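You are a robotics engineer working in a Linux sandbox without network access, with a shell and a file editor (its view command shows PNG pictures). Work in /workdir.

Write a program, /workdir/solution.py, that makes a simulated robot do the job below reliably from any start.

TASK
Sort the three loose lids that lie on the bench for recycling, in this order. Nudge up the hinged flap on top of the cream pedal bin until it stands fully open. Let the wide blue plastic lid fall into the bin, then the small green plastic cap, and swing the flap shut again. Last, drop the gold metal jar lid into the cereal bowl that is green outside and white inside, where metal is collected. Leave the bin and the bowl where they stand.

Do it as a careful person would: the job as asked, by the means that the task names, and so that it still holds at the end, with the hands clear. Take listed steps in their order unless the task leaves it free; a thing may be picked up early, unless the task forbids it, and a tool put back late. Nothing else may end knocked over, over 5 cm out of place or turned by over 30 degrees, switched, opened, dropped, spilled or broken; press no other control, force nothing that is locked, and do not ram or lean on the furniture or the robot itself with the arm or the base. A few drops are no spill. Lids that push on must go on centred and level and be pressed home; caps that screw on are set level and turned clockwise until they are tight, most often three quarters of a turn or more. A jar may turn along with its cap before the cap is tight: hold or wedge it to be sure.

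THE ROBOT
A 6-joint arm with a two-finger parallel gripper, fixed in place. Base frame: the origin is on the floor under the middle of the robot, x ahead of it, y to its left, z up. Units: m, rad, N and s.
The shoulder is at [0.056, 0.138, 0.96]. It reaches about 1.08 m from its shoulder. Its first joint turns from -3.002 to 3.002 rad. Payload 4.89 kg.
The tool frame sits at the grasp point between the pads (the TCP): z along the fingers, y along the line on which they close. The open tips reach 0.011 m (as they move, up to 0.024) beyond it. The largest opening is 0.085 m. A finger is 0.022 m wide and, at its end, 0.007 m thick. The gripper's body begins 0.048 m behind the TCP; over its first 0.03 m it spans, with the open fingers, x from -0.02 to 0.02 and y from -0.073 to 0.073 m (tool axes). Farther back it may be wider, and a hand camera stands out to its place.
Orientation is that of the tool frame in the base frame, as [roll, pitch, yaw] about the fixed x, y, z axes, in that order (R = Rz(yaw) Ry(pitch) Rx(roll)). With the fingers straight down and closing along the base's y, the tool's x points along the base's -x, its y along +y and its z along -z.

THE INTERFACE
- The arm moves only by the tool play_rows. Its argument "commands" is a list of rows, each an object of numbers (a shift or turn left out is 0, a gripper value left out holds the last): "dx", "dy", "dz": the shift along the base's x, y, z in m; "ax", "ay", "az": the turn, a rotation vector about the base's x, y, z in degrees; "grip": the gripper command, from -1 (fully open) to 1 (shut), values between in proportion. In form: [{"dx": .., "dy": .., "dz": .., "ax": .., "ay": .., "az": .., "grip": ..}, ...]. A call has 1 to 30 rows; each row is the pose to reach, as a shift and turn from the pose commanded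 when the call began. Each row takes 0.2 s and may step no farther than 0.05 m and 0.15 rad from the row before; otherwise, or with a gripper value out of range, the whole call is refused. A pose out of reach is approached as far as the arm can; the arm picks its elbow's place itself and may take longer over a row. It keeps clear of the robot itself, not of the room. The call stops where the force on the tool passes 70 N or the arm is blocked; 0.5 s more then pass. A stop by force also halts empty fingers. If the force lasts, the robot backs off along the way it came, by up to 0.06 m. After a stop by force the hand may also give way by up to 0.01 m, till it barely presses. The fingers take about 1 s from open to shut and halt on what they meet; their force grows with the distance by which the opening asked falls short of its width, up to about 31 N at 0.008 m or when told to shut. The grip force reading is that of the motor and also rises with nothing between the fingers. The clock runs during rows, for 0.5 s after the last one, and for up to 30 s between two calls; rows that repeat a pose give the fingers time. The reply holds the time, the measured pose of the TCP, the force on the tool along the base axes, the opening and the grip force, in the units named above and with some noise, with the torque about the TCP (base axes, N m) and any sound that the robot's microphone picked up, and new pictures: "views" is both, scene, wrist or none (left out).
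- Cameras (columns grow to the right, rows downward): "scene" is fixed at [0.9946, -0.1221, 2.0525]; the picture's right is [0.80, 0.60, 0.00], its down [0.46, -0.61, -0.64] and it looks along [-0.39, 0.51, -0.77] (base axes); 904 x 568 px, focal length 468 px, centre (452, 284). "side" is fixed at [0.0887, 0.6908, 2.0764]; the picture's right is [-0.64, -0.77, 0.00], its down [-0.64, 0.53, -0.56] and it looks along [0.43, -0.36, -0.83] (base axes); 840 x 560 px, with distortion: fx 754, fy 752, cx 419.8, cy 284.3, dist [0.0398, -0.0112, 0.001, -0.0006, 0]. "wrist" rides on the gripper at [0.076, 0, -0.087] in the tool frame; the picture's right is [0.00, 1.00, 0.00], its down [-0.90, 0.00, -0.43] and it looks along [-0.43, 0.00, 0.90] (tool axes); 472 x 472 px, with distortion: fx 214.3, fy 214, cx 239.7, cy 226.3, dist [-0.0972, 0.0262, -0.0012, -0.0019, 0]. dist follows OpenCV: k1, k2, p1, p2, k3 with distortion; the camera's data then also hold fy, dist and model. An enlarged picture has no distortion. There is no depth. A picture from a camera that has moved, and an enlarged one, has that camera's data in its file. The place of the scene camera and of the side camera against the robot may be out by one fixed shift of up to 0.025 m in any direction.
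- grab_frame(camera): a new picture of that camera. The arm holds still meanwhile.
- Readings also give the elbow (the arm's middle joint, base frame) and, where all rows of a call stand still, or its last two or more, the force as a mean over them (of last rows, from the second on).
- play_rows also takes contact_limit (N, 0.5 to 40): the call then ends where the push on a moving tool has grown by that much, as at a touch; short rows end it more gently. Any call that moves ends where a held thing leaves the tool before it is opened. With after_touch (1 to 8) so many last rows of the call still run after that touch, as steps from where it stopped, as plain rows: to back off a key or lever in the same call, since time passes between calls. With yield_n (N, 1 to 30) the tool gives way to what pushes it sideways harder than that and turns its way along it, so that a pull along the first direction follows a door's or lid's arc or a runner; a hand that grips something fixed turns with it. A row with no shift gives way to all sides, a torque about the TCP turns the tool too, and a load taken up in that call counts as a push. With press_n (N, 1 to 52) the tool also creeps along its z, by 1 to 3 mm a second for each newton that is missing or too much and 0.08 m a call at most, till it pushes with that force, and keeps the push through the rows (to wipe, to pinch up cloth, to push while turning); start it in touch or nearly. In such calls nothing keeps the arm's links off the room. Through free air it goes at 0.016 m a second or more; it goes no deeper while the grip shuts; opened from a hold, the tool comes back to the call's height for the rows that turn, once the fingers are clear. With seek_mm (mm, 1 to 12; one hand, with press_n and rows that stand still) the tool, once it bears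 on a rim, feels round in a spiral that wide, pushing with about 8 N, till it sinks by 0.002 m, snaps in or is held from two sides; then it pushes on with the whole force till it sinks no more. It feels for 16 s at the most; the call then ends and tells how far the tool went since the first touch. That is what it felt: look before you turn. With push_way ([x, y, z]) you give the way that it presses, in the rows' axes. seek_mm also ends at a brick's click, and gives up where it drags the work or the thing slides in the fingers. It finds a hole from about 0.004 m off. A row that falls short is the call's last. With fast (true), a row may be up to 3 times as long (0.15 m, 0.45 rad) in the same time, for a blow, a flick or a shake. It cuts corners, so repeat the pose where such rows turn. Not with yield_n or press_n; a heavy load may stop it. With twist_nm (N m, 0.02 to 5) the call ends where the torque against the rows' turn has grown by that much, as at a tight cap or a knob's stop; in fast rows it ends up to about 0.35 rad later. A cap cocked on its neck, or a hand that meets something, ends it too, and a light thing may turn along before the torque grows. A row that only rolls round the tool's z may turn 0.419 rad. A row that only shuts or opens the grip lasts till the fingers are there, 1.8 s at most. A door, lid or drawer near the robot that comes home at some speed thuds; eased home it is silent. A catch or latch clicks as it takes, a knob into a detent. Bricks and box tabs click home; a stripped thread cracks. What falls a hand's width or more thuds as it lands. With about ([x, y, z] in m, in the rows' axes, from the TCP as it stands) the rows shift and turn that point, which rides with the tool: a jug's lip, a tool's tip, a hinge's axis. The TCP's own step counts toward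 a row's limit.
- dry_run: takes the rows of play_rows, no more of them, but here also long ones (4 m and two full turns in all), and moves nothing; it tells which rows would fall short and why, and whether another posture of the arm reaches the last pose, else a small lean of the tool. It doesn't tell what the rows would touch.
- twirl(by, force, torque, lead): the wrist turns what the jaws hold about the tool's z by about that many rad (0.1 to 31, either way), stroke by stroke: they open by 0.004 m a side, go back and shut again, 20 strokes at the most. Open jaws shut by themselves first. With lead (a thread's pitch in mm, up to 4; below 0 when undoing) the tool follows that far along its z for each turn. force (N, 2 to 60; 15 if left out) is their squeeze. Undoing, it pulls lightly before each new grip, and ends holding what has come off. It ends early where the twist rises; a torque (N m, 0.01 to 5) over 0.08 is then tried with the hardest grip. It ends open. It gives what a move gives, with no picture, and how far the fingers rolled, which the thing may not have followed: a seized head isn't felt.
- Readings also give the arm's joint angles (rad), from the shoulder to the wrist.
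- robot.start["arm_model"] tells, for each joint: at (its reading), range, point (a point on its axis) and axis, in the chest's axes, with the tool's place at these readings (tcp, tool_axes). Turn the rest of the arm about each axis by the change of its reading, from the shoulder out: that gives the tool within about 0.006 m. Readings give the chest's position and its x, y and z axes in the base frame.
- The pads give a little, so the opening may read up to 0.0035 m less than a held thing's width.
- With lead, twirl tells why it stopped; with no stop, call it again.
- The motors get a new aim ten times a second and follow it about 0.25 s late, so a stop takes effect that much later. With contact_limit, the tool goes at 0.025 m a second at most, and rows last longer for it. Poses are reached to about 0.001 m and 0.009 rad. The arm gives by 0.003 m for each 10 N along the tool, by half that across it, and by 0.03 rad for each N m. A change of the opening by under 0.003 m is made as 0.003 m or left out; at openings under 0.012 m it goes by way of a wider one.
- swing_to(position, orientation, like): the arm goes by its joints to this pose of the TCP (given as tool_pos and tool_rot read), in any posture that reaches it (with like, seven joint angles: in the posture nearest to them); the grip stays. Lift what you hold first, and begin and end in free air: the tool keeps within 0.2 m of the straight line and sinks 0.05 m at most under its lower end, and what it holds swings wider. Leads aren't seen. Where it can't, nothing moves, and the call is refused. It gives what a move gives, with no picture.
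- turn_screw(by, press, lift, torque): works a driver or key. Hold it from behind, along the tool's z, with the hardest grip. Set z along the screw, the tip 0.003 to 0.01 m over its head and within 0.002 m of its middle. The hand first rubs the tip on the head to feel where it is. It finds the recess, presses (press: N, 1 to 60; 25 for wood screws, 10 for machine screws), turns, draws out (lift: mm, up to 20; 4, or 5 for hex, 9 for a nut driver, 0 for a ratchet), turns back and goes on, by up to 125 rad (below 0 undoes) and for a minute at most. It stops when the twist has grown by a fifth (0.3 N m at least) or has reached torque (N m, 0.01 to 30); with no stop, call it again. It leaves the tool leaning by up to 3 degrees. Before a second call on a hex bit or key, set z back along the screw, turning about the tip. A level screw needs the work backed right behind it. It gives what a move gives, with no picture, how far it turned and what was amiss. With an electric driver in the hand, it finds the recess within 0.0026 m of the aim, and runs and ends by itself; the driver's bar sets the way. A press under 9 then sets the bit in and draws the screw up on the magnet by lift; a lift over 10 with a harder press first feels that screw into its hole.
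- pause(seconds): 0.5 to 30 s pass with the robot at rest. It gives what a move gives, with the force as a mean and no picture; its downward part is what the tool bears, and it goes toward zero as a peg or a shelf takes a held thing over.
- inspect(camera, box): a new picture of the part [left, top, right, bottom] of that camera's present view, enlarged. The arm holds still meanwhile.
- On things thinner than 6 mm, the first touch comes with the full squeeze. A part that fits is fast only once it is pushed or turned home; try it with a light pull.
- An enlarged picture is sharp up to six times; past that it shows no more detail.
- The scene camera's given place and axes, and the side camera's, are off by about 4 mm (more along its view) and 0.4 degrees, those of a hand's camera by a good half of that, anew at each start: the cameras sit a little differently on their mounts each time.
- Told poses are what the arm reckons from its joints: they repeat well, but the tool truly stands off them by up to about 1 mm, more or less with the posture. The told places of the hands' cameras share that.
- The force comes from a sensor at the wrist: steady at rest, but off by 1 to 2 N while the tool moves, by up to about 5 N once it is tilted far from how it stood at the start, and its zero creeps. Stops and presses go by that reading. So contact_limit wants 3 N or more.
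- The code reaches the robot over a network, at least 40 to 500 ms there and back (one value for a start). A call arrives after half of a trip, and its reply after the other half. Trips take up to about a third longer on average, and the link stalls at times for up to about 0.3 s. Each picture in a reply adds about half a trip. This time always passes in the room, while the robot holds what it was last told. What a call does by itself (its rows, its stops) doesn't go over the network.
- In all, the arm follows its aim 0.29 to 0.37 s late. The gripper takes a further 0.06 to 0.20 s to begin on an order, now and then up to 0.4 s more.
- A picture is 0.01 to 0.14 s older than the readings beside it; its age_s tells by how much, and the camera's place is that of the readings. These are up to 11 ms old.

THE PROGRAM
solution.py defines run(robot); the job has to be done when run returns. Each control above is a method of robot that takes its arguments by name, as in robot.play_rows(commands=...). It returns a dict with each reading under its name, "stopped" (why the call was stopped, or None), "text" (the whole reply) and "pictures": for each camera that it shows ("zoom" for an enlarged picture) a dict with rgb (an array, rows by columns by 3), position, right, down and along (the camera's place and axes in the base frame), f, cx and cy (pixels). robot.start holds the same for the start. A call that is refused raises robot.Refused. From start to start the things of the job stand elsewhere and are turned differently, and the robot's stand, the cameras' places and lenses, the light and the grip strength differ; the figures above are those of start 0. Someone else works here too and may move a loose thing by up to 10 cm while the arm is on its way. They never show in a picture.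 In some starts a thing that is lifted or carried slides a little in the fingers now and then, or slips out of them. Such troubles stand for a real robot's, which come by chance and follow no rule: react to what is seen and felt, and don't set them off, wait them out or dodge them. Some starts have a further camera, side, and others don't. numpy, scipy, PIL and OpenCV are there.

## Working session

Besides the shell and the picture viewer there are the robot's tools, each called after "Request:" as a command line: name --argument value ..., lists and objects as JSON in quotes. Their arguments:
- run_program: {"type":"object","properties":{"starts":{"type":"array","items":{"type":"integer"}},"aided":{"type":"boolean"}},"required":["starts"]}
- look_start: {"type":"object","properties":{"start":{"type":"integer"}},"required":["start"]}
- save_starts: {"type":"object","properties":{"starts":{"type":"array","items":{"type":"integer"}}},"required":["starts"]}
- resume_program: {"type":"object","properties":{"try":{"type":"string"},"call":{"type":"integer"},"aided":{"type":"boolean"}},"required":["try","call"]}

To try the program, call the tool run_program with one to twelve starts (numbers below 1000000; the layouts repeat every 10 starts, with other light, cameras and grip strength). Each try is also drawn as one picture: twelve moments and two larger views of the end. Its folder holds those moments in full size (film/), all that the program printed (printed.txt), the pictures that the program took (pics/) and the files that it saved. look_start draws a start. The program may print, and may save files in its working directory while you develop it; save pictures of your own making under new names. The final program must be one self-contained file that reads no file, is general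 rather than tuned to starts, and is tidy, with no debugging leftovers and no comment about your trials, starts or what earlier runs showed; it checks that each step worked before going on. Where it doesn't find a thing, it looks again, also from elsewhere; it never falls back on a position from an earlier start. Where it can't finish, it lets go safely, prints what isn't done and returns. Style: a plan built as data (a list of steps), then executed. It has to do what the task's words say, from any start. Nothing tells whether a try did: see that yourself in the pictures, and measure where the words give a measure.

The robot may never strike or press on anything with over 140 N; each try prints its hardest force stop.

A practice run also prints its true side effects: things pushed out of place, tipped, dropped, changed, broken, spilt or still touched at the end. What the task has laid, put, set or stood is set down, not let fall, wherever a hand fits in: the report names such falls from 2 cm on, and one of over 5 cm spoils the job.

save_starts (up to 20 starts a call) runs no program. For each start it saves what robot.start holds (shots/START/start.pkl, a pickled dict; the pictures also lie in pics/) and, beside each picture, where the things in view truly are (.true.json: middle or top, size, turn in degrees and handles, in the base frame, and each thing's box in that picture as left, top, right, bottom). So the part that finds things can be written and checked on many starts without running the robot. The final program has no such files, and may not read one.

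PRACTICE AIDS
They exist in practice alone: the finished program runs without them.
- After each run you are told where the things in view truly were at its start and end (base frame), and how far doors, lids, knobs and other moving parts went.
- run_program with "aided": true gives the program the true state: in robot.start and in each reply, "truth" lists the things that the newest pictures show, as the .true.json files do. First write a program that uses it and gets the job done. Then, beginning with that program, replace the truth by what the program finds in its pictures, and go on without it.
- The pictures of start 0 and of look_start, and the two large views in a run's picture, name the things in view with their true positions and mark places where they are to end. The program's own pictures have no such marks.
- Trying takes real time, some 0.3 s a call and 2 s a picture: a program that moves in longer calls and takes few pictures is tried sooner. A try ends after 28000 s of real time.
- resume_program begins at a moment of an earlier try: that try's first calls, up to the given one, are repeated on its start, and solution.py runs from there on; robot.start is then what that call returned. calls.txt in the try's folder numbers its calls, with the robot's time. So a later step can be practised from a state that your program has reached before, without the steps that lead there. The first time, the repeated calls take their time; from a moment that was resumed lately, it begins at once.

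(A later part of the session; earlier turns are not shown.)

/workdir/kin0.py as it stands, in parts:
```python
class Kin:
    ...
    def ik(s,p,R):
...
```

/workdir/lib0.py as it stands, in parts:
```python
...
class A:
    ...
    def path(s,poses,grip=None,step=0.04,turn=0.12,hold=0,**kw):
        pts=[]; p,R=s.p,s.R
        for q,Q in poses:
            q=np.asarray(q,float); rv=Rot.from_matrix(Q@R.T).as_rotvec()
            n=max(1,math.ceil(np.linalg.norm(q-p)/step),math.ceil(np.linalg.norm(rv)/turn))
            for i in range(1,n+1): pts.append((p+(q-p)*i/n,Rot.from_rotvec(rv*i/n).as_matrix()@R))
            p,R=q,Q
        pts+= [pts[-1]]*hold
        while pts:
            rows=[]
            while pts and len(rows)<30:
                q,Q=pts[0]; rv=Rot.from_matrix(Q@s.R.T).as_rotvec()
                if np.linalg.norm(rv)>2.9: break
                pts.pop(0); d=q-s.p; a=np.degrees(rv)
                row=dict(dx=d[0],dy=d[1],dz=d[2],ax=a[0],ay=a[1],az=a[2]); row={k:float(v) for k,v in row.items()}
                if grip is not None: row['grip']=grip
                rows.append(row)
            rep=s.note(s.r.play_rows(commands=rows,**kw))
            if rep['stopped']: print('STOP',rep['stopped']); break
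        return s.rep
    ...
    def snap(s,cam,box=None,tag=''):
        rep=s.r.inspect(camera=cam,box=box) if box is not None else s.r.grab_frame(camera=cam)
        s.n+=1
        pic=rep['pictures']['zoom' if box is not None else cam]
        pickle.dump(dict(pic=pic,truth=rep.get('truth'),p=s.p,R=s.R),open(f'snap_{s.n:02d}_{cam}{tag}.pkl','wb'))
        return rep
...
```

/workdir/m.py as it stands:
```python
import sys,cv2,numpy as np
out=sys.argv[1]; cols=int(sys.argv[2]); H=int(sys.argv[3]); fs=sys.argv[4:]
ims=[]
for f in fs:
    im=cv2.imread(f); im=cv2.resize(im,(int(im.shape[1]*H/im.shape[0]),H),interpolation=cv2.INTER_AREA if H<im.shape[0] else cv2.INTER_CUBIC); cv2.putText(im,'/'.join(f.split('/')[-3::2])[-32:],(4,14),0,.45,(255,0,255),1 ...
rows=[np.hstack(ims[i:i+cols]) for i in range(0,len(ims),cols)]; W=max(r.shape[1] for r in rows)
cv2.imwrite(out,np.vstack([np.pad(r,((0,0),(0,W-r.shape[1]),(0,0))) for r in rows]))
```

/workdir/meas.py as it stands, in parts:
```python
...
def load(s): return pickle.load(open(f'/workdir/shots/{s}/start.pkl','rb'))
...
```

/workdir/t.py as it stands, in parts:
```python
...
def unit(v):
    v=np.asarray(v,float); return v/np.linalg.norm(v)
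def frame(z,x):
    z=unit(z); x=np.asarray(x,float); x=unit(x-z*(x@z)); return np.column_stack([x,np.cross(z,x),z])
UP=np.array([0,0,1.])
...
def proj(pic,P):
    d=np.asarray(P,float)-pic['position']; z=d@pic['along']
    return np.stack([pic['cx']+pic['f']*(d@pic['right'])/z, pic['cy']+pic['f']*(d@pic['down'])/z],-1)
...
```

View /workdir/v/a.png

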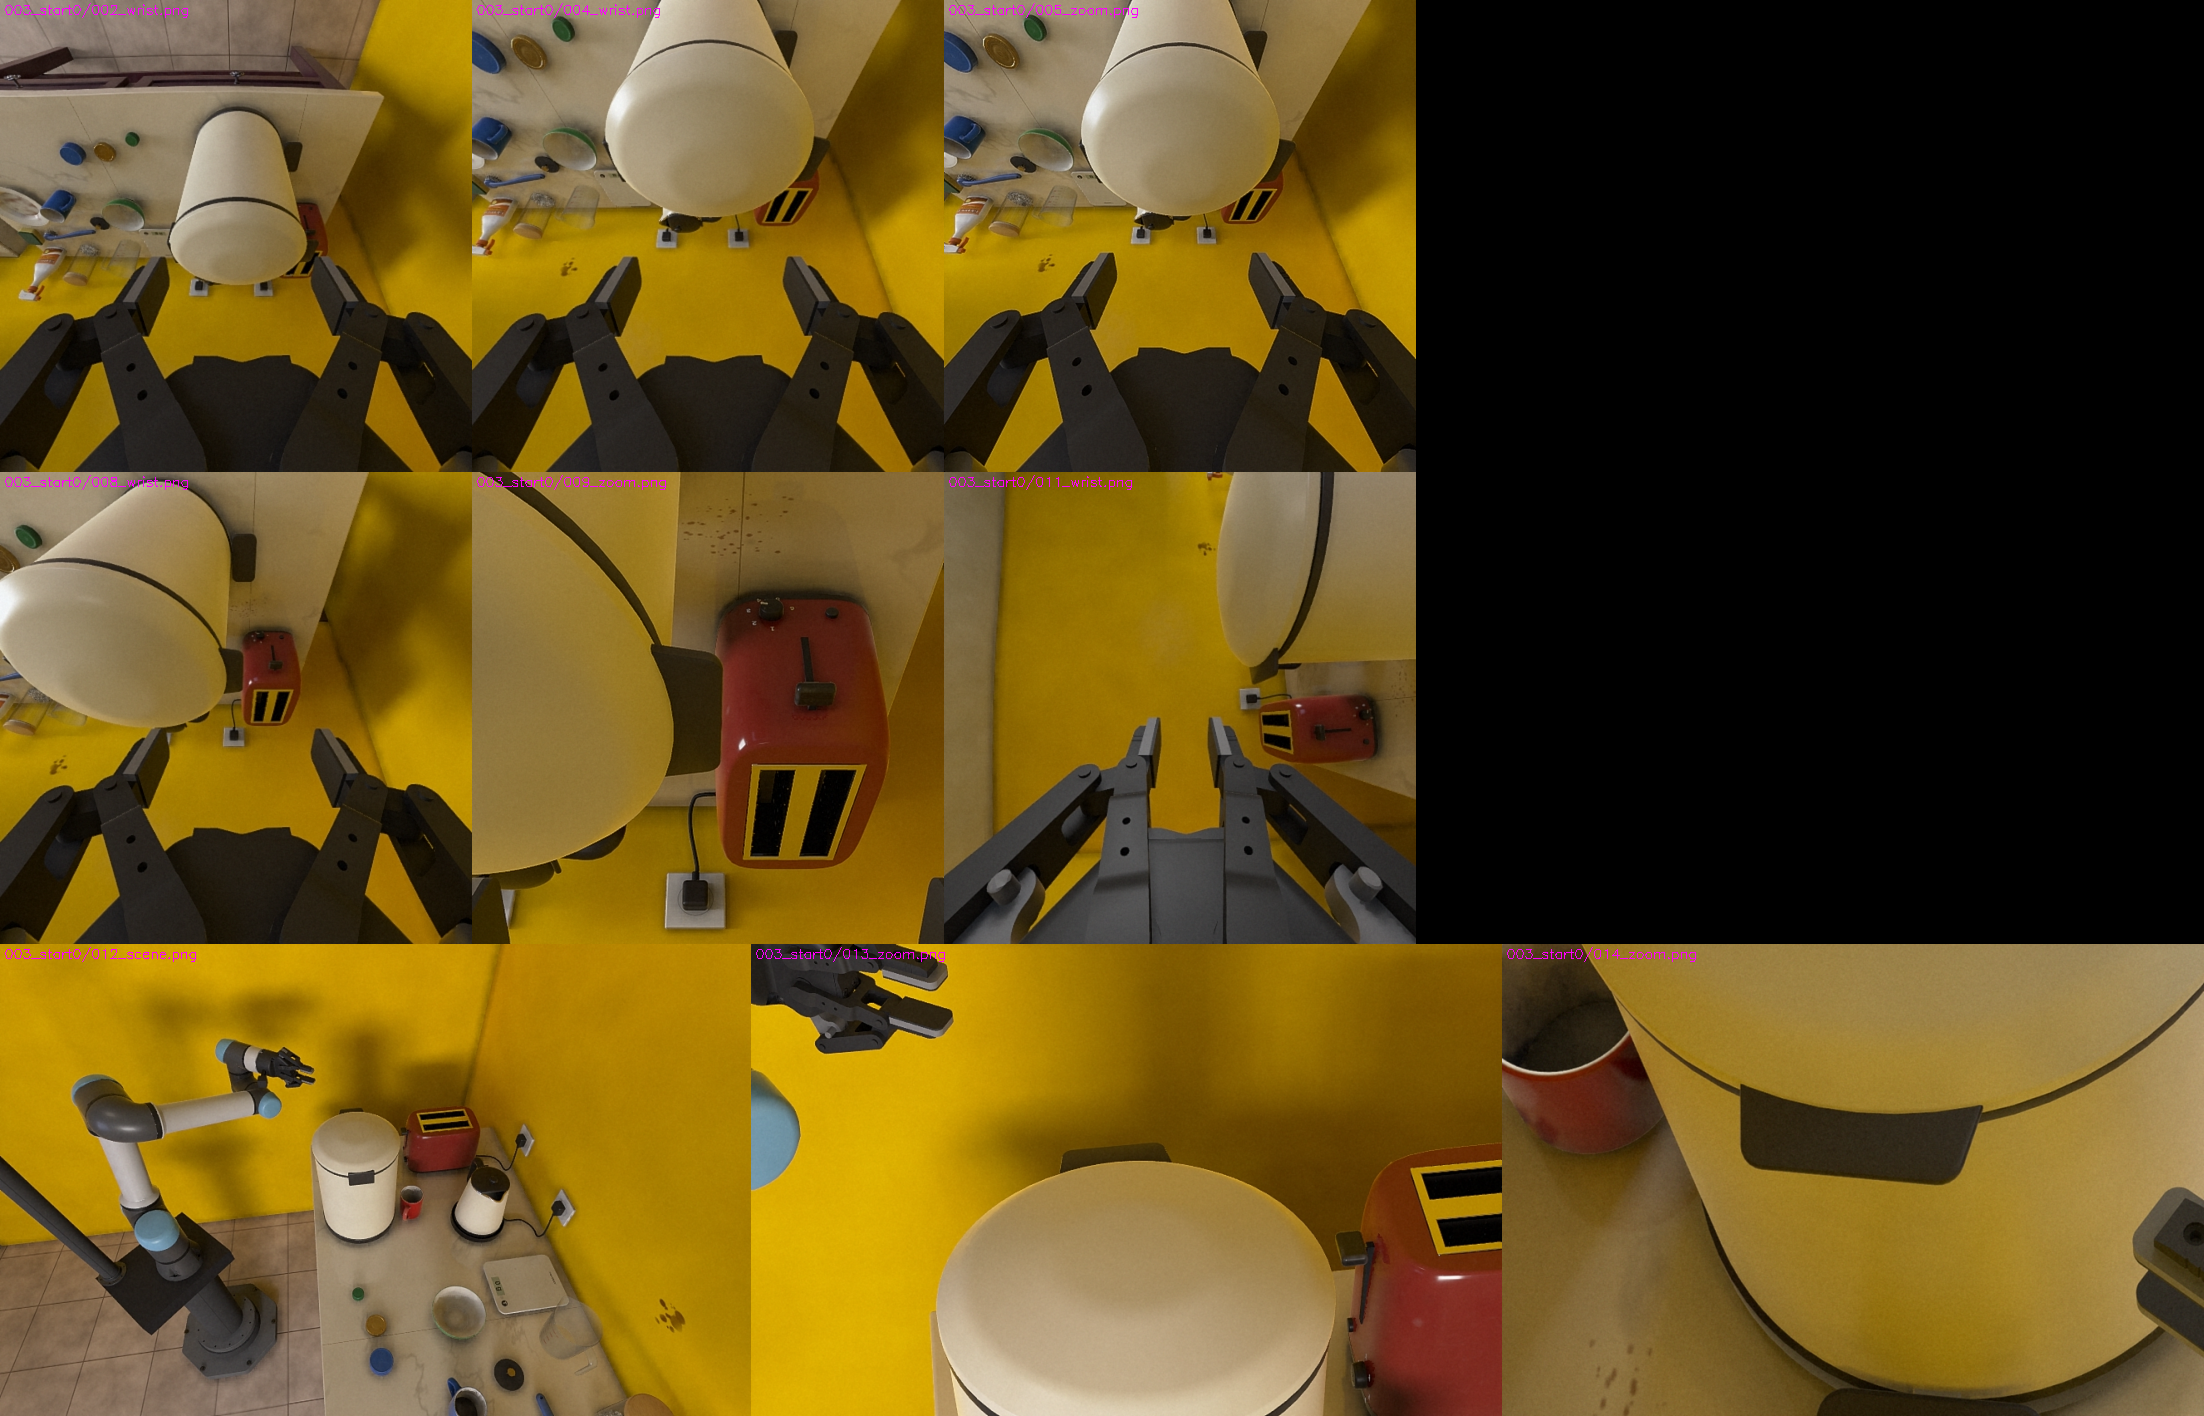

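```bash
cd /workdir; cat lib0.py kin0.py > t.py; cat >> t.py <<'E'
import glob,cv2
def back(p,x,y,z):
    d=p['along']+p['right']*(x-p['cx'])/p['f']+p['down']*(y-p['cy'])/p['f']; return p['position']+d*(z-p['position'][2])/d[2]
print(sorted(glob.glob('runs/003_start0/*.pkl')))
c=np.array([.481,.481,0]); u=unit([-1,1,0]); w=unit([1,1,0])
p=pickle.load(open('runs/003_start0/snap_05_wrist.pkl','rb'))['pic']
for x,y in [(180,173),(250,183),(250,298),(190,305),(202,250)]:
    P=back(p,x,y,1.253)-c; print(round(P@u,4),round(P@w,4))
# rectified top views
def rect(p,z,half=.18,res=.0005):
    g=np.arange(-half,half,res); U,W=np.meshgrid(g,g); P=c+U[...,None]*u+W[...,None]*w+UP*z
    xy=proj(p,P).astype(np.float32); im=cv2.remap(p['rgb'][:,:,::-1],xy[...,0],xy[...,1],cv2.INTER_CUBIC).copy()
    n=len(g)//2; cv2.circle(im,(n,n),int(.125/res),(0,0,255),1); return im
p2=pickle.load(open('runs/003_start0/snap_03_wrist.pkl','rb'))['pic']
cv2.imwrite('v/a.png',np.hstack([rect(p2,1.245),rect(p,1.251)]))
st=pickle.load(open('shots/0/start.pkl','rb')); k=Kin(st)
ph=math.radians(30); z=w*math.cos(ph)-u*math.sin(ph); R=frame(z,-u); P=c+UP*1.249+u*0.141-w*0.015-z*0.024
for q in (P-z*.1+UP*.1,P-z*.07,P): print(k.ik(q,R))
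E
python3 t.py
```

```text
['runs/003_start0/snap_01_wrist.pkl', 'runs/003_start0/snap_02_wrist.pkl', 'runs/003_start0/snap_03_wrist.pkl', 'runs/003_start0/snap_04_wrist.pkl', 'runs/003_start0/snap_05_wrist.pkl', 'runs/003_start0/snap_06_wrist.pkl', 'runs/003_start0/snap_07_scene.pkl', 'runs/003_start0/snap_08_scene.pkl', 'runs/003_start0/snap_09_side.pkl']
0.1177 -0.0388
0.1427 -0.034
0.1435 0.0365
0.1157 0.0421
0.1233 0.0031
(array([[ 1.37620685,  0.20679631,  1.69363546,  3.4712281 ,  2.68520379,
        -1.57079633]]), array([0.54174097]))
(array([[ 1.31867374,  0.32521865,  1.82202817,  3.71804315,  2.62767068,
        -1.57079633]]), array([0.50147229]))
(array([[ 1.19505476,  0.36915898,  1.75887567,  3.69883097,  2.5040517 ,
        -1.57079633]]), array([0.5215453]))
```

View /workdir/v/a.png

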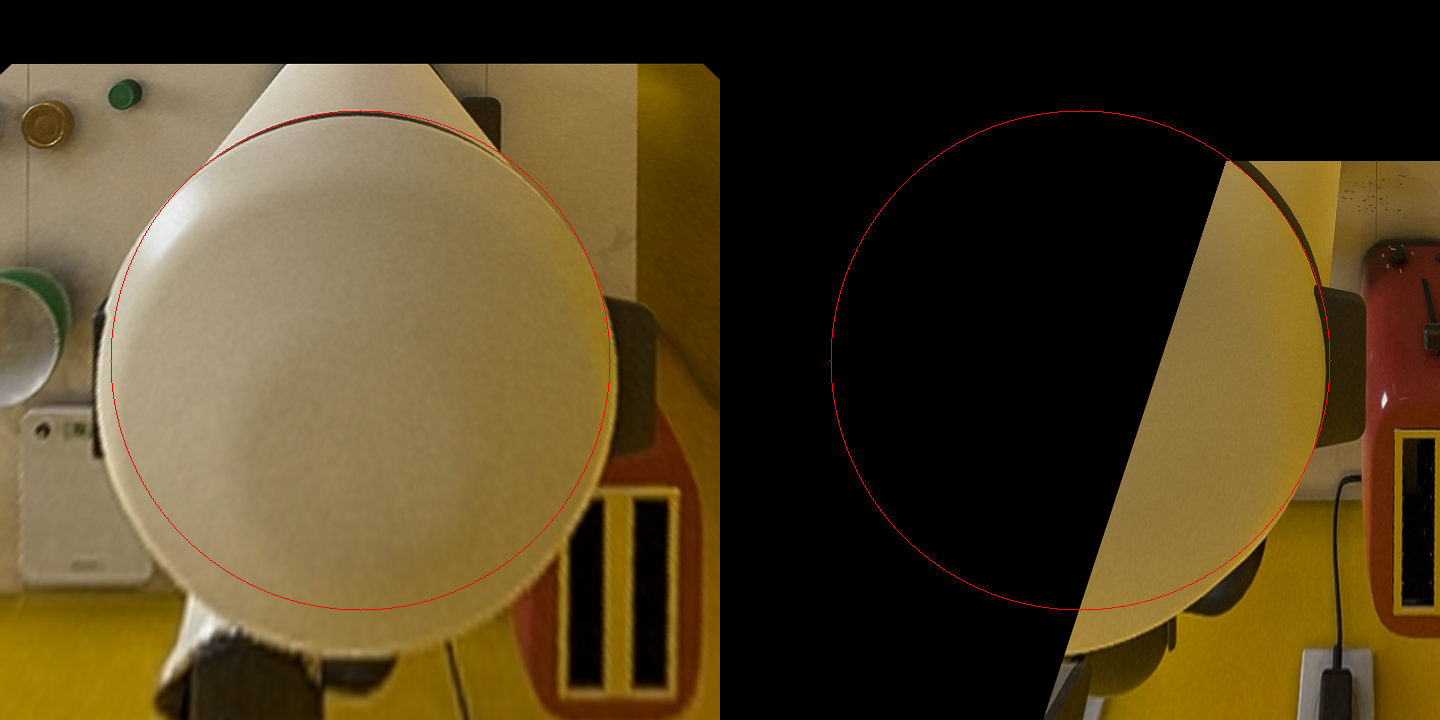

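```bash
cd /workdir; python3 - <<'E'
s=open('lib0.py').read()
s=s.replace("            if rep['stopped']: print","            for l in rep['text'].split('\\n'):\n                if l.split(':')[0] not in ('time_s','tool_pos','tool_rot','force','torque','width','grasp_force','joint angles','elbow','chest position','chest axes'): print('   TEXT',l)\n            if rep['stopped']: print")
open('lib0.py','w').write(s)
E
cat lib0.py kin0.py > solution.py; cat >> solution.py <<'E'
def run(robot):
    a=A(robot); k=Kin(robot.start); things=robot.start['truth']
    lid=[t for t in things if t['name']=='pedal bin lid'][0]
    piv=np.array(lid['pivot']); h=np.array(lid['handles'][0]); u=unit((h-piv)*[1,1,0]); c=piv+u*0.126
    out=unit(c*[1,1,0]); w=np.cross(UP,u); w=w if w@out>0 else -w; ax=np.cross(u,UP)
    def show(t=''): print(t,a.rep['time_s'],a.rep['tool_pos'],a.rep['joint angles'],a.rep['force'],a.rep['width'],[t['now'] for t in a.rep.get('truth',[]) if 'now' in t])
    def tilt(t): t=math.radians(t); return frame(-UP*math.cos(t)+out*math.sin(t),-out-UP)
    def fork(deg,back=0):
        T=Rot.from_rotvec(ax*math.radians(deg)).as_matrix(); T2=Rot.from_rotvec(ax*math.radians(deg*.8)).as_matrix()
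        return piv+T@(u*(0.126+0.142)+UP*0.002)-w*(0.035+back), T2@frame(w,u)
    a.path([(out*.45+UP*1.42,tilt(25))]); show()
    p,R=fork(0,.08)
    a.path([(p+UP*.1,frame(w,-UP)),(p,R)],grip=0.2); show(); a.snap('wrist')
    a.path([fork(0)],step=.015); show(); a.snap('wrist'); x,y=proj(robot.start['pictures']['side'],h); a.snap('side',[int(x-100),int(y-60),int(x+100),int(y+60)])
    cur=0
    for t in (10,25,15,45,35,70,60,85,75,95,85,99,85,70,40,10,0,-2):
        a.path([fork(d) for d in np.linspace(cur,t,max(2,int(abs(t-cur)/4)+1))[1:]],hold=3); cur=t; show(t)
        if t in (45,99): a.snap('wrist'); a.snap('scene')
    a.path([fork(0),fork(0,.08)]); show()
E
```

```text
(no output)
```

Request:
run_program --starts '[0]' --aided true

```text
start 0: the program ran to its end; ended at 48 s after 29 calls; force stops 0; side effects: none; picture: runs/004_start0/film.png
truly, at the start (base frame, m): pedal bin lid middle [0.48, 0.482, 1.263], turned to -0.0 degrees (shut 0.0, open 94.0); lid middle [0.834, 0.127, 0.913], turned -45.0 degrees; pedal bin middle [0.481, 0.481, 1.072], turned -135.0 degrees; lid middle [0.665, 0.24, 0.909], turned -45.0 degrees; lid middle [0.764, 0.198, 0.907], turned -45.0 degrees; cereal bowl middle [0.938, 0.351, 0.934], turned 68.0 degrees
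truly, at the end (base frame, m): pedal bin lid middle [0.48, 0.482, 1.263], turned to -0.0 degrees (shut 0.0, open 94.0); lid middle [0.834, 0.127, 0.913], turned -45.0 degrees; pedal bin middle [0.481, 0.481, 1.072], turned -135.0 degrees; lid middle [0.665, 0.24, 0.909], turned -45.0 degrees; lid middle [0.764, 0.198, 0.907], turned -45.0 degrees; cereal bowl middle [0.938, 0.351, 0.934], turned 68.0 degrees; pedal middle [0.375, 0.587, 0.939], turned to -0.0 degrees (shut 0.0, open 6.0); toaster browning dial middle [0.482, 0.765, 0.938], turned to 100.0 degrees (shut 0.0, open 250.0)
truly, parts that move: pedal bin lid turns from 0 (shut) to 94 (open) degrees: -0 at the start, -0 to -0 on the way, -0 at the end; pedal turns from 0 (shut) to 6 (open) degrees: -0 at the start, -0 to -0 on the way, -0 at the end; toaster browning dial turns from 0 (shut) to 250 (open) degrees: 100 at the start, 100 to 100 on the way, 100 at the end; toaster lever slides from 0 (shut) to 76 (open) mm: -0 at the start, -0 to -0 on the way, -0 at the end
02, 3.056, 1.033, 2.763] [-2.7, 0.6, -1.3] 0.0339 [-0.0]
   TEXT mean force: [-2.31, 0.36, -1.36]
   TEXT joints allow a turn about the tool's z of: [0.349, -5.585]
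75 27.5 [0.4966, 0.4142, 1.508] [0.361, -0.134, 0.0, 1.635, 3.068, 1.148, 2.616] [-2.5, 0.1, -1.2] 0.0339 [-0.0]
   TEXT mean force: [-2.7, 0.64, -1.44]
   TEXT joints allow a turn about the tool's z of: [0.175, -5.934]
95 29.8 [0.5617, 0.3496, 1.5156] [0.133, -0.093, 0.0, 1.583, 3.065, 0.92, 2.901] [-2.4, 0.7, -1.4] 0.0339 [-0.0]
   TEXT mean force: [-2.4, 0.7, -1.23]
   TEXT joints allow a turn about the tool's z of: [0.175, -5.76]
85 31.6 [0.5298, 0.3832, 1.5167] [0.244, -0.119, 0.0, 1.599, 3.046, 1.031, 2.759] [-2.9, 0.7, -1.1] 0.0339 [-0.0]
   TEXT mean force: [-2.89, 0.98, -1.0]
   TEXT joints allow a turn about the tool's z of: [0.0, -5.934]
99 33.5 [0.5742, 0.3354, 1.5127] [0.089, -0.082, 0.0, 1.58, 3.074, 0.878, 2.951] [-3.1, 1.3, -0.7] 0.0339 [-0.0]
   TEXT mean force: [-2.57, 0.6, -1.26]
   TEXT joints allow a turn about the tool's z of: [0.175, -5.76]
85 35.7 [0.5299, 0.3828, 1.5163] [0.243, -0.117, 0.0, 1.602, 3.06, 1.031, 2.759] [-2.3, 0.3, -1.6] 0.0339 [-0.0]
   TEXT mean force: [-2.68, 0.53, -1.33]
   TEXT joints allow a turn about the tool's z of: [0.524, -5.585]
70 37.7 [0.4809, 0.4305, 1.5016] [0.424, -0.136, 0.0, 1.653, 3.084, 1.21, 2.548] [-2.7, 0.5, -1.3] 0.0339 [-0.0]
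   TEXT mean force: [-2.54, 0.45, -1.26]
   TEXT joints allow a turn about the tool's z of: [0.873, -5.061]
40 40.4 [0.4, 0.5123, 1.4232] [0.754, -0.072, 0.0, 1.799, 3.304, 1.545, 2.128] [-2.0, 0.4, -1.2] 0.0339 [-0.0]
   TEXT mean force: [-2.79, 0.7, -1.1]
   TEXT joints allow a turn about the tool's z of: [1.222, -4.712]
10 43.1 [0.3588, 0.5545, 1.2972] [0.913, 0.086, 0.0, 1.979, 3.636, 1.702, 1.707] [-2.5, 0.7, -0.7] 0.0339 [-0.0, -0.0, 100.0, -0.0]
   TEXT mean force: [-5.33, -0.71, 4.53]
   TEXT joints allow a turn about the tool's z of: [1.396, -4.538]
0 45.6 [0.3539, 0.5559, 1.2516] [0.927, 0.148, 0.0, 2.046, 3.761, 1.716, 1.576] [-5.7, -1.5, 0.3] 0.0387 [-0.0, -0.0, 100.0, -0.0]
   TEXT mean force: [-2.89, 0.31, -0.9]
   TEXT joints allow a turn about the tool's z of: [1.396, -4.538]
-2 47.1 [0.356, 0.5587, 1.2411] [0.927, 0.175, 0.0, 2.049, 3.796, 1.716, 1.538] [-2.8, 0.4, -0.9] 0.0346 [-0.0, -0.0, 100.0, -0.0]
   TEXT joints allow a turn about the tool's z of: [1.396, -4.538]
 48.5 [0.2982, 0.5007, 1.251] [0.962, -0.012, 0.0, 2.224, 3.784, 1.751, 1.573] [-2.1, 0.9, -1.4] 0.0346 [-0.0, -0.0, 100.0]
```

```bash
cd /workdir; grep -v "joints allow" runs/004_start0/printed.txt | head -24; python3 m.py v/a.png 3 472 $(ls runs/004_start0/pics/*.png | tail -n +4)
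```

```text
 2.6 [0.3174, 0.3188, 1.4201] [0.476, -0.309, 0.0, 1.243, 1.354, 1.442, -0.283] [-0.3, 0.1, -0.6] 0.0851 [-0.0]
   TEXT out of reach, approached as far as the arm can: row 3 (row 3: the arm would meet the robot's body; short by 0.012 m and 0.07 rad)
 4.6 [0.3126, 0.3619, 1.4044] [0.572, -0.417, 0.0, 1.524, 1.799, 1.431, -0.164] [-0.7, -0.1, -0.4] 0.0339 [-0.0]
   TEXT out of reach, approached as far as the arm can: row 5 (row 5: the arm would meet the robot's body; short by 0.014 m and 0.105 rad)
 6.4 [0.3231, 0.4087, 1.3678] [0.559, -0.436, 0.0, 1.756, 2.176, 1.265, 0.216] [-1.6, -0.2, -1.0] 0.0339 [-0.0]
   TEXT out of reach, approached as far as the arm can: row 1 (row 1: the arm would meet the robot's body; short by 0.014 m and 0.105 rad)
10 7.6 [0.3233, 0.4084, 1.3669] [0.559, -0.438, 0.0, 1.759, 2.178, 1.265, 0.215] [-1.6, -0.6, -0.6] 0.0339 [-0.0]
   TEXT mean force: [-2.4, 0.81, -1.25]
25 11.9 [0.3734, 0.5394, 1.3634] [0.86, -0.002, 0.0, 1.887, 3.456, 1.653, 1.922] [-2.2, 0.8, -1.8] 0.0339 [-0.0, -0.0]
   TEXT mean force: [-2.89, 0.65, -0.9]
15 13.8 [0.3623, 0.5503, 1.3205] [0.901, 0.054, 0.0, 1.95, 3.574, 1.693, 1.784] [-2.4, 0.6, -0.9] 0.0339 [-0.0, -0.0]
   TEXT mean force: [-2.61, 0.9, -1.32]
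45 16.6 [0.4113, 0.5011, 1.4403] [0.709, -0.091, 0.0, 1.772, 3.252, 1.497, 2.199] [-2.8, 1.0, -1.5] 0.0339 [-0.0]
   TEXT mean force: [-2.93, 0.31, -1.11]
35 18.5 [0.3898, 0.5223, 1.4044] [0.792, -0.052, 0.0, 1.829, 3.346, 1.58, 2.063] [-2.7, 0.0, -0.3] 0.0339 [-0.0]
   TEXT mean force: [-2.64, 0.75, -1.16]
70 21.5 [0.4809, 0.4309, 1.5017] [0.424, -0.134, 0.0, 1.653, 3.087, 1.211, 2.545] [-2.9, 0.6, -1.1] 0.0339 [-0.0]
   TEXT mean force: [-2.88, 0.66, -1.14]
60 23.2 [0.4511, 0.4607, 1.4818] [0.546, -0.127, 0.0, 1.696, 3.14, 1.333, 2.407] [-2.7, 0.9, -1.2] 0.0339 [-0.0]
   TEXT mean force: [-2.74, 0.55, -1.42]
85 25.8 [0.5291, 0.3833, 1.5167] [0.244, -0.119, 0.0, 1.602, 3.056, 1.033, 2.763] [-2.7, 0.6, -1.3] 0.0339 [-0.0]
   TEXT mean force: [-2.31, 0.36, -1.36]
75 27.5 [0.4966, 0.4142, 1.508] [0.361, -0.134, 0.0, 1.635, 3.068, 1.148, 2.616] [-2.5, 0.1, -1.2] 0.0339 [-0.0]
   TEXT mean force: [-2.7, 0.64, -1.44]
```

View /workdir/v/a.png

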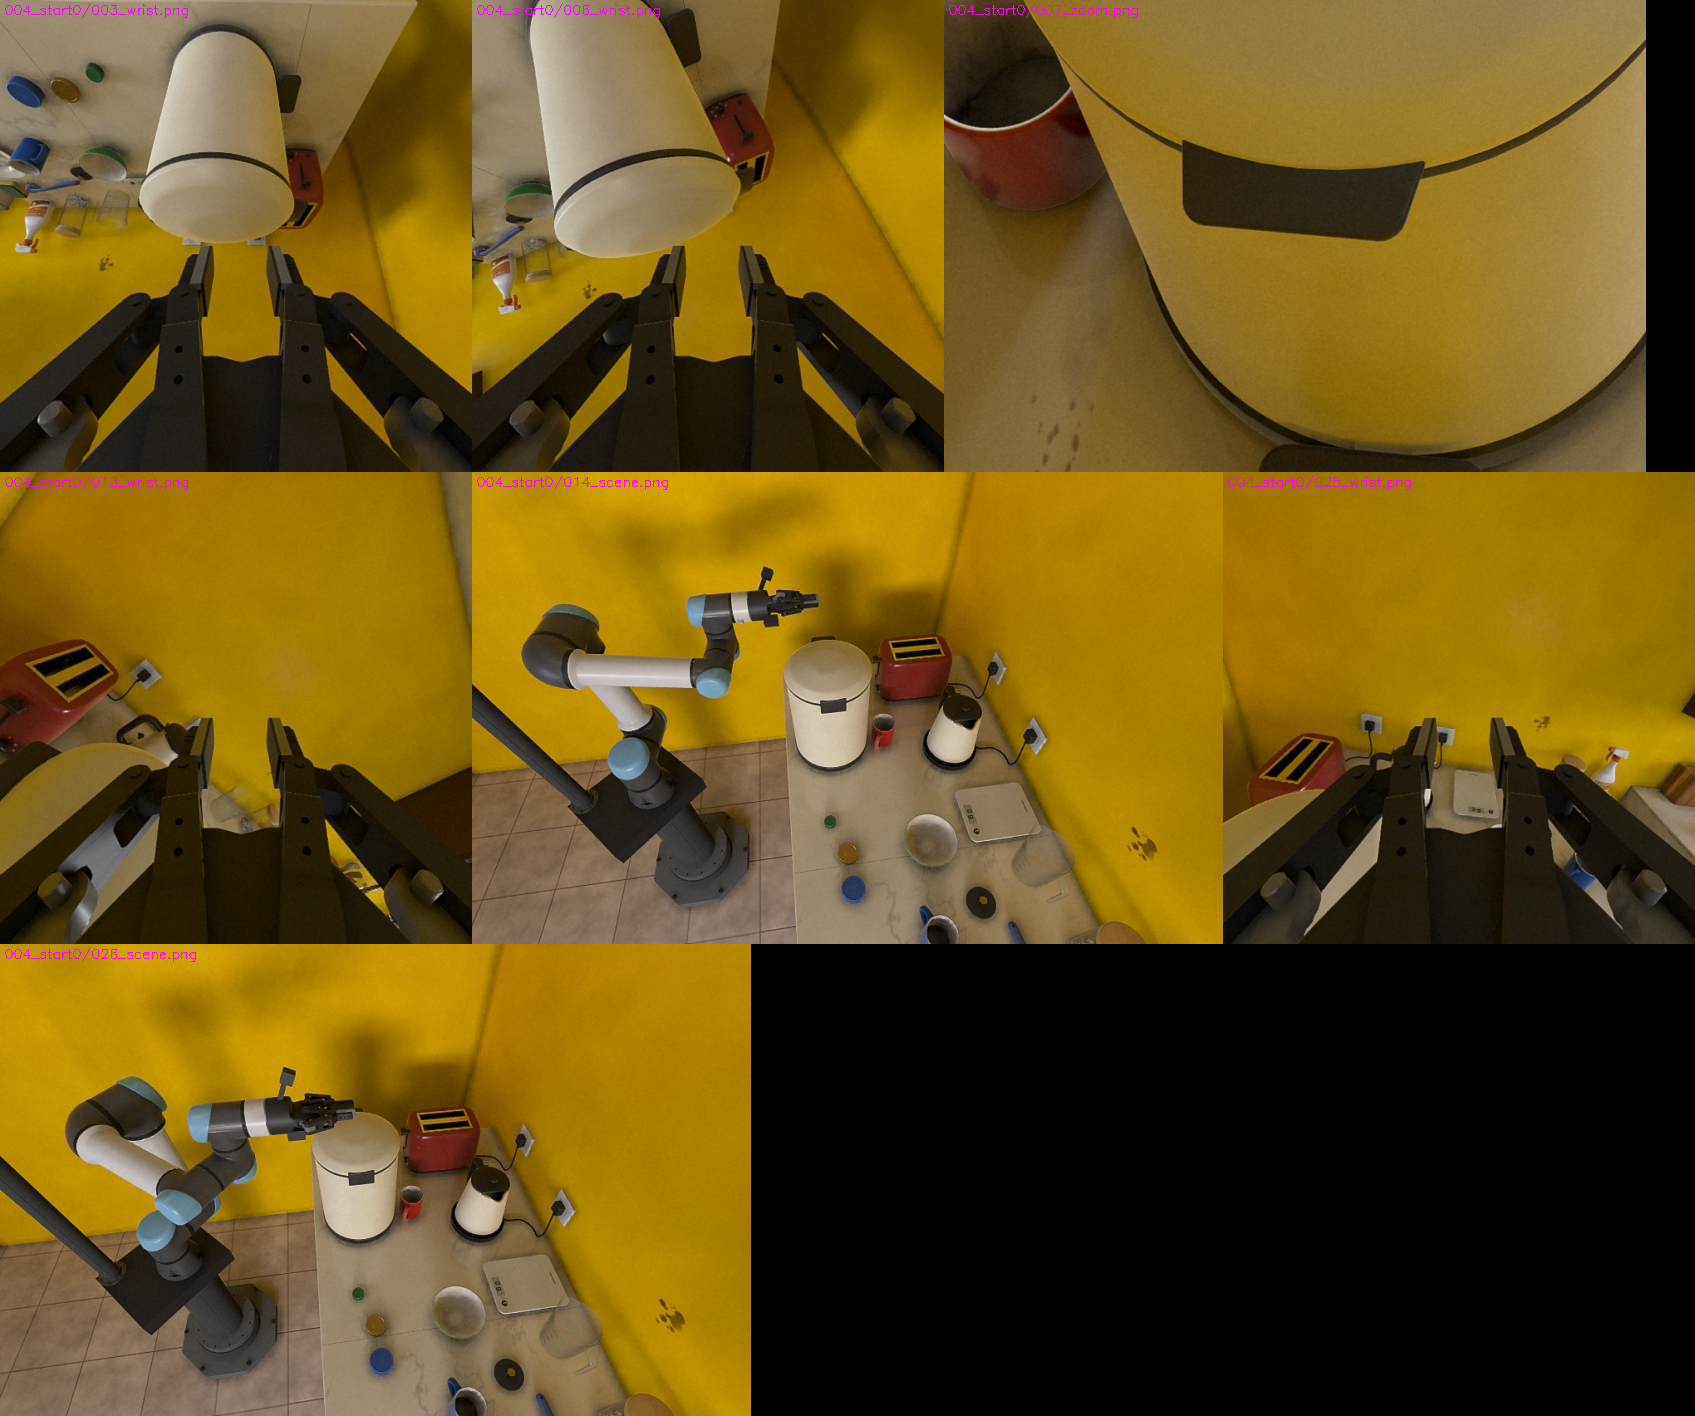

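```bash
cd /workdir; cat lib0.py kin0.py > solution.py; cat >> solution.py <<'E'
def fk(k,q):
    q1,q2,q3,q4,q5,q6=q
    r=np.array([np.cos(q1),np.sin(q1),0]); n=np.array([-np.sin(q1),np.cos(q1),0])
    d=lambda t: r*np.sin(t)+UP*np.cos(t)
    W1=k.base+k.upper*d(q2)+k.fore*d(q2+q3); t=q4-q2-q3; a=-r*np.cos(t)-UP*np.sin(t)
    W=W1+n*k.side-a*k.neck; z=n*np.cos(q5)+np.cross(a,n)*np.sin(q5); x=a*np.cos(q6)+np.cross(z,a)*np.sin(q6)
    return W+z*k.hand,frame(z,x)
def run(robot):
    a=A(robot); k=Kin(robot.start); things=robot.start['truth']
    q0=k.ik(a.p,a.R)[0][0]; print(fk(k,q0),a.p)
    def dry(qs):
        rows=[]
        for q in qs:
            p,R=fk(k,q); d=p-a.p; v=np.degrees(Rot.from_matrix(R@a.R.T).as_rotvec())
            rows.append(dict(zip(('dx','dy','dz','ax','ay','az'),map(float,[*d,*v]))))
        return robot.dry_run(commands=rows)
    for q1 in (-1.5,-1.2,-.9,-.6,-.3,0,.3,.6,.9,1.2,1.5):
        rep=dry([[q1/2,0,1.5,2.2,1.57,0],[q1,0,1.5,2.2,1.57,0]]+[[q1,-t,1.5+t,2.2,1.57,0] for t in np.arange(.2,.8,.05)])
        print(q1,rep['text'][:330] if q1!=0 else rep)
    for q5,q6 in ((2.9,0),(2.9,1.57),(2.9,-1.57),(.2,0)):
        print('q5',q5,q6,dry([[0,0,1.5,3,1.57,q6]]+[[0,0,1.5,3,t,q6] for t in np.linspace(1.57,q5,14)])['text'][:300])
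    for q6 in (0,1.57,3):
        print('q4',q6,dry([[0,.3,1.0,1.2,1.57,q6]]+[[0,.3,1.0,t,1.57,q6] for t in np.arange(1.2,-1.1,-.1)])['text'][:300])
    lid=[t for t in things if t['name']=='pedal bin lid'][0]
    piv=np.array(lid['pivot']); h=np.array(lid['handles'][0]); u=unit((h-piv)*[1,1,0]); c=piv+u*0.126
    out=unit(c*[1,1,0]); w=np.cross(UP,u); w=w if w@out>0 else -w; ax=np.cross(u,UP)
    def show(t=''): print('>>',t,a.rep['time_s'],a.rep['tool_pos'],a.rep['joint angles'],a.rep['force'],a.rep['width'],[t['now'] for t in a.rep.get('truth',[]) if 'bin lid' in t['name']])
    def tilt(t): t=math.radians(t); return frame(-UP*math.cos(t)+out*math.sin(t),-out-UP)
    def fork(deg,back=0):
        T=Rot.from_rotvec(ax*math.radians(deg)).as_matrix(); T2=Rot.from_rotvec(ax*math.radians(deg*.8)).as_matrix()
        return piv+T@(u*(0.126+0.142)+UP*0.002)-w*(0.035+back), T2@frame(w,u)
    a.path([(out*.5+UP*1.42,tilt(25))]); show()
    p,R=fork(0,.08)
    a.path([(p+UP*.12,frame(w,-UP)),(p,R)],grip=0.2); show(); a.snap('wrist')
    a.path([fork(0)],step=.015); show(); a.snap('wrist'); x,y=proj(robot.start['pictures']['side'],h); a.snap('side',[int(x-100),int(y-60),int(x+100),int(y+60)])
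    cur=0
    for t in (10,25,15,45,35,70,60,85,75,95,85,97,85,70,40,10,0,-2):
        a.path([fork(d) for d in np.linspace(cur,t,max(2,int(abs(t-cur)/4)+1))[1:]],hold=3); cur=t; show(t)
        if t in (45,97): a.snap('wrist'); a.snap('scene')
    a.path([fork(0),fork(0,.08)]); show()
E
```

```text
(no output)
```

Request:
run_program --starts '[0]' --aided true

```text
start 0: the program ran to its end; ended at 49 s after 47 calls; force stops 0; side effects: none; picture: runs/005_start0/film.png
truly, at the start (base frame, m): pedal bin lid middle [0.48, 0.482, 1.263], turned to -0.0 degrees (shut 0.0, open 94.0); lid middle [0.834, 0.127, 0.913], turned -45.0 degrees; pedal bin middle [0.481, 0.481, 1.072], turned -135.0 degrees; lid middle [0.665, 0.24, 0.909], turned -45.0 degrees; lid middle [0.764, 0.198, 0.907], turned -45.0 degrees; cereal bowl middle [0.938, 0.351, 0.934], turned 68.0 degrees
truly, at the end (base frame, m): pedal bin lid middle [0.48, 0.482, 1.263], turned to -0.0 degrees (shut 0.0, open 94.0); lid middle [0.834, 0.127, 0.913], turned -45.0 degrees; pedal bin middle [0.481, 0.481, 1.072], turned -135.0 degrees; lid middle [0.665, 0.24, 0.909], turned -45.0 degrees; lid middle [0.764, 0.198, 0.907], turned -45.0 degrees; cereal bowl middle [0.938, 0.351, 0.934], turned 68.0 degrees; pedal middle [0.375, 0.587, 0.939], turned to -0.0 degrees (shut 0.0, open 6.0); toaster browning dial middle [0.482, 0.765, 0.938], turned to 100.0 degrees (shut 0.0, open 250.0)
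truly, parts that move: pedal bin lid turns from 0 (shut) to 94 (open) degrees: -0 at the start, -0 to -0 on the way, -0 at the end; pedal turns from 0 (shut) to 6 (open) degrees: -0 at the start, -0 to -0 on the way, -0 at the end; toaster browning dial turns from 0 (shut) to 250 (open) degrees: 100 at the start, 100 to 100 on the way, 100 at the end; toaster lever slides from 0 (shut) to 76 (open) mm: -0 at the start, -0 to -0 on the way, -0 at the end
9, 0.3827, 1.5167] [0.244, -0.12, 0.0, 1.602, 3.056, 1.035, 2.763] [-2.4, 1.2, -1.2] 0.0339 [-0.0]
   TEXT mean force: [-2.44, 0.6, -1.37]
   TEXT joints allow a turn about the tool's z of: [0.349, -5.585]
>> 75 27.9 [0.497, 0.4144, 1.5084] [0.363, -0.134, 0.0, 1.634, 3.067, 1.152, 2.615] [-2.3, 0.5, -1.1] 0.0339 [-0.0]
   TEXT mean force: [-2.78, 0.7, -1.04]
   TEXT joints allow a turn about the tool's z of: [0.175, -5.934]
>> 95 30.2 [0.5622, 0.35, 1.5156] [0.134, -0.093, 0.0, 1.581, 3.061, 0.923, 2.897] [-3.0, 0.6, -1.1] 0.0339 [-0.0]
   TEXT mean force: [-2.51, 0.83, -1.34]
   TEXT joints allow a turn about the tool's z of: [0.175, -5.76]
>> 85 32.0 [0.529, 0.3826, 1.5168] [0.243, -0.12, 0.0, 1.602, 3.049, 1.031, 2.759] [-2.4, 0.9, -1.2] 0.0339 [-0.0]
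   TEXT mean force: [-2.74, 0.8, -1.22]
   TEXT joints allow a turn about the tool's z of: [0.0, -5.934]
>> 97 33.9 [0.5681, 0.3426, 1.5146] [0.11, -0.087, 0.0, 1.58, 3.068, 0.901, 2.927] [-2.4, 0.8, -1.3] 0.0339 [-0.0]
   TEXT mean force: [-2.31, 0.6, -1.15]
   TEXT joints allow a turn about the tool's z of: [0.175, -5.76]
>> 85 36.1 [0.5297, 0.3826, 1.516] [0.241, -0.119, 0.0, 1.6, 3.049, 1.026, 2.756] [-2.4, 0.7, -1.0] 0.0339 [-0.0]
   TEXT mean force: [-2.37, 0.37, -1.55]
   TEXT joints allow a turn about the tool's z of: [0.349, -5.585]
>> 70 38.0 [0.4807, 0.4307, 1.5017] [0.426, -0.134, 0.0, 1.655, 3.093, 1.215, 2.552] [-2.4, 0.2, -1.5] 0.0339 [-0.0]
   TEXT mean force: [-2.77, 0.64, -1.16]
   TEXT joints allow a turn about the tool's z of: [0.873, -5.061]
>> 40 40.8 [0.4004, 0.5122, 1.4226] [0.752, -0.073, 0.0, 1.798, 3.292, 1.541, 2.131] [-2.7, 0.6, -1.1] 0.0339 [-0.0]
   TEXT mean force: [-2.71, 0.71, -1.4]
   TEXT joints allow a turn about the tool's z of: [1.222, -4.712]
>> 10 43.5 [0.358, 0.5542, 1.2978] [0.913, 0.082, 0.0, 1.981, 3.632, 1.7, 1.71] [-2.6, 0.6, -1.2] 0.0339 [-0.0]
   TEXT mean force: [-5.55, -0.87, 4.75]
   TEXT joints allow a turn about the tool's z of: [1.396, -4.538]
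>> 0 46.0 [0.3547, 0.5561, 1.2514] [0.923, 0.152, 0.0, 2.046, 3.773, 1.71, 1.564] [-5.3, -1.1, 0.1] 0.039 [-0.0]
   TEXT mean force: [-2.83, 0.62, -1.24]
   TEXT joints allow a turn about the tool's z of: [1.396, -4.538]
>> -2 47.5 [0.3565, 0.5583, 1.2407] [0.923, 0.175, 0.0, 2.051, 3.798, 1.71, 1.548] [-2.3, 0.8, -1.5] 0.0346 [-0.0]
   TEXT joints allow a turn about the tool's z of: [1.396, -4.538]
>>  48.8 [0.2979, 0.501, 1.2515] [0.962, -0.014, 0.0, 2.222, 3.777, 1.749, 1.573] [-2.5, 0.8, -1.2] 0.0346 [-0.0]
```

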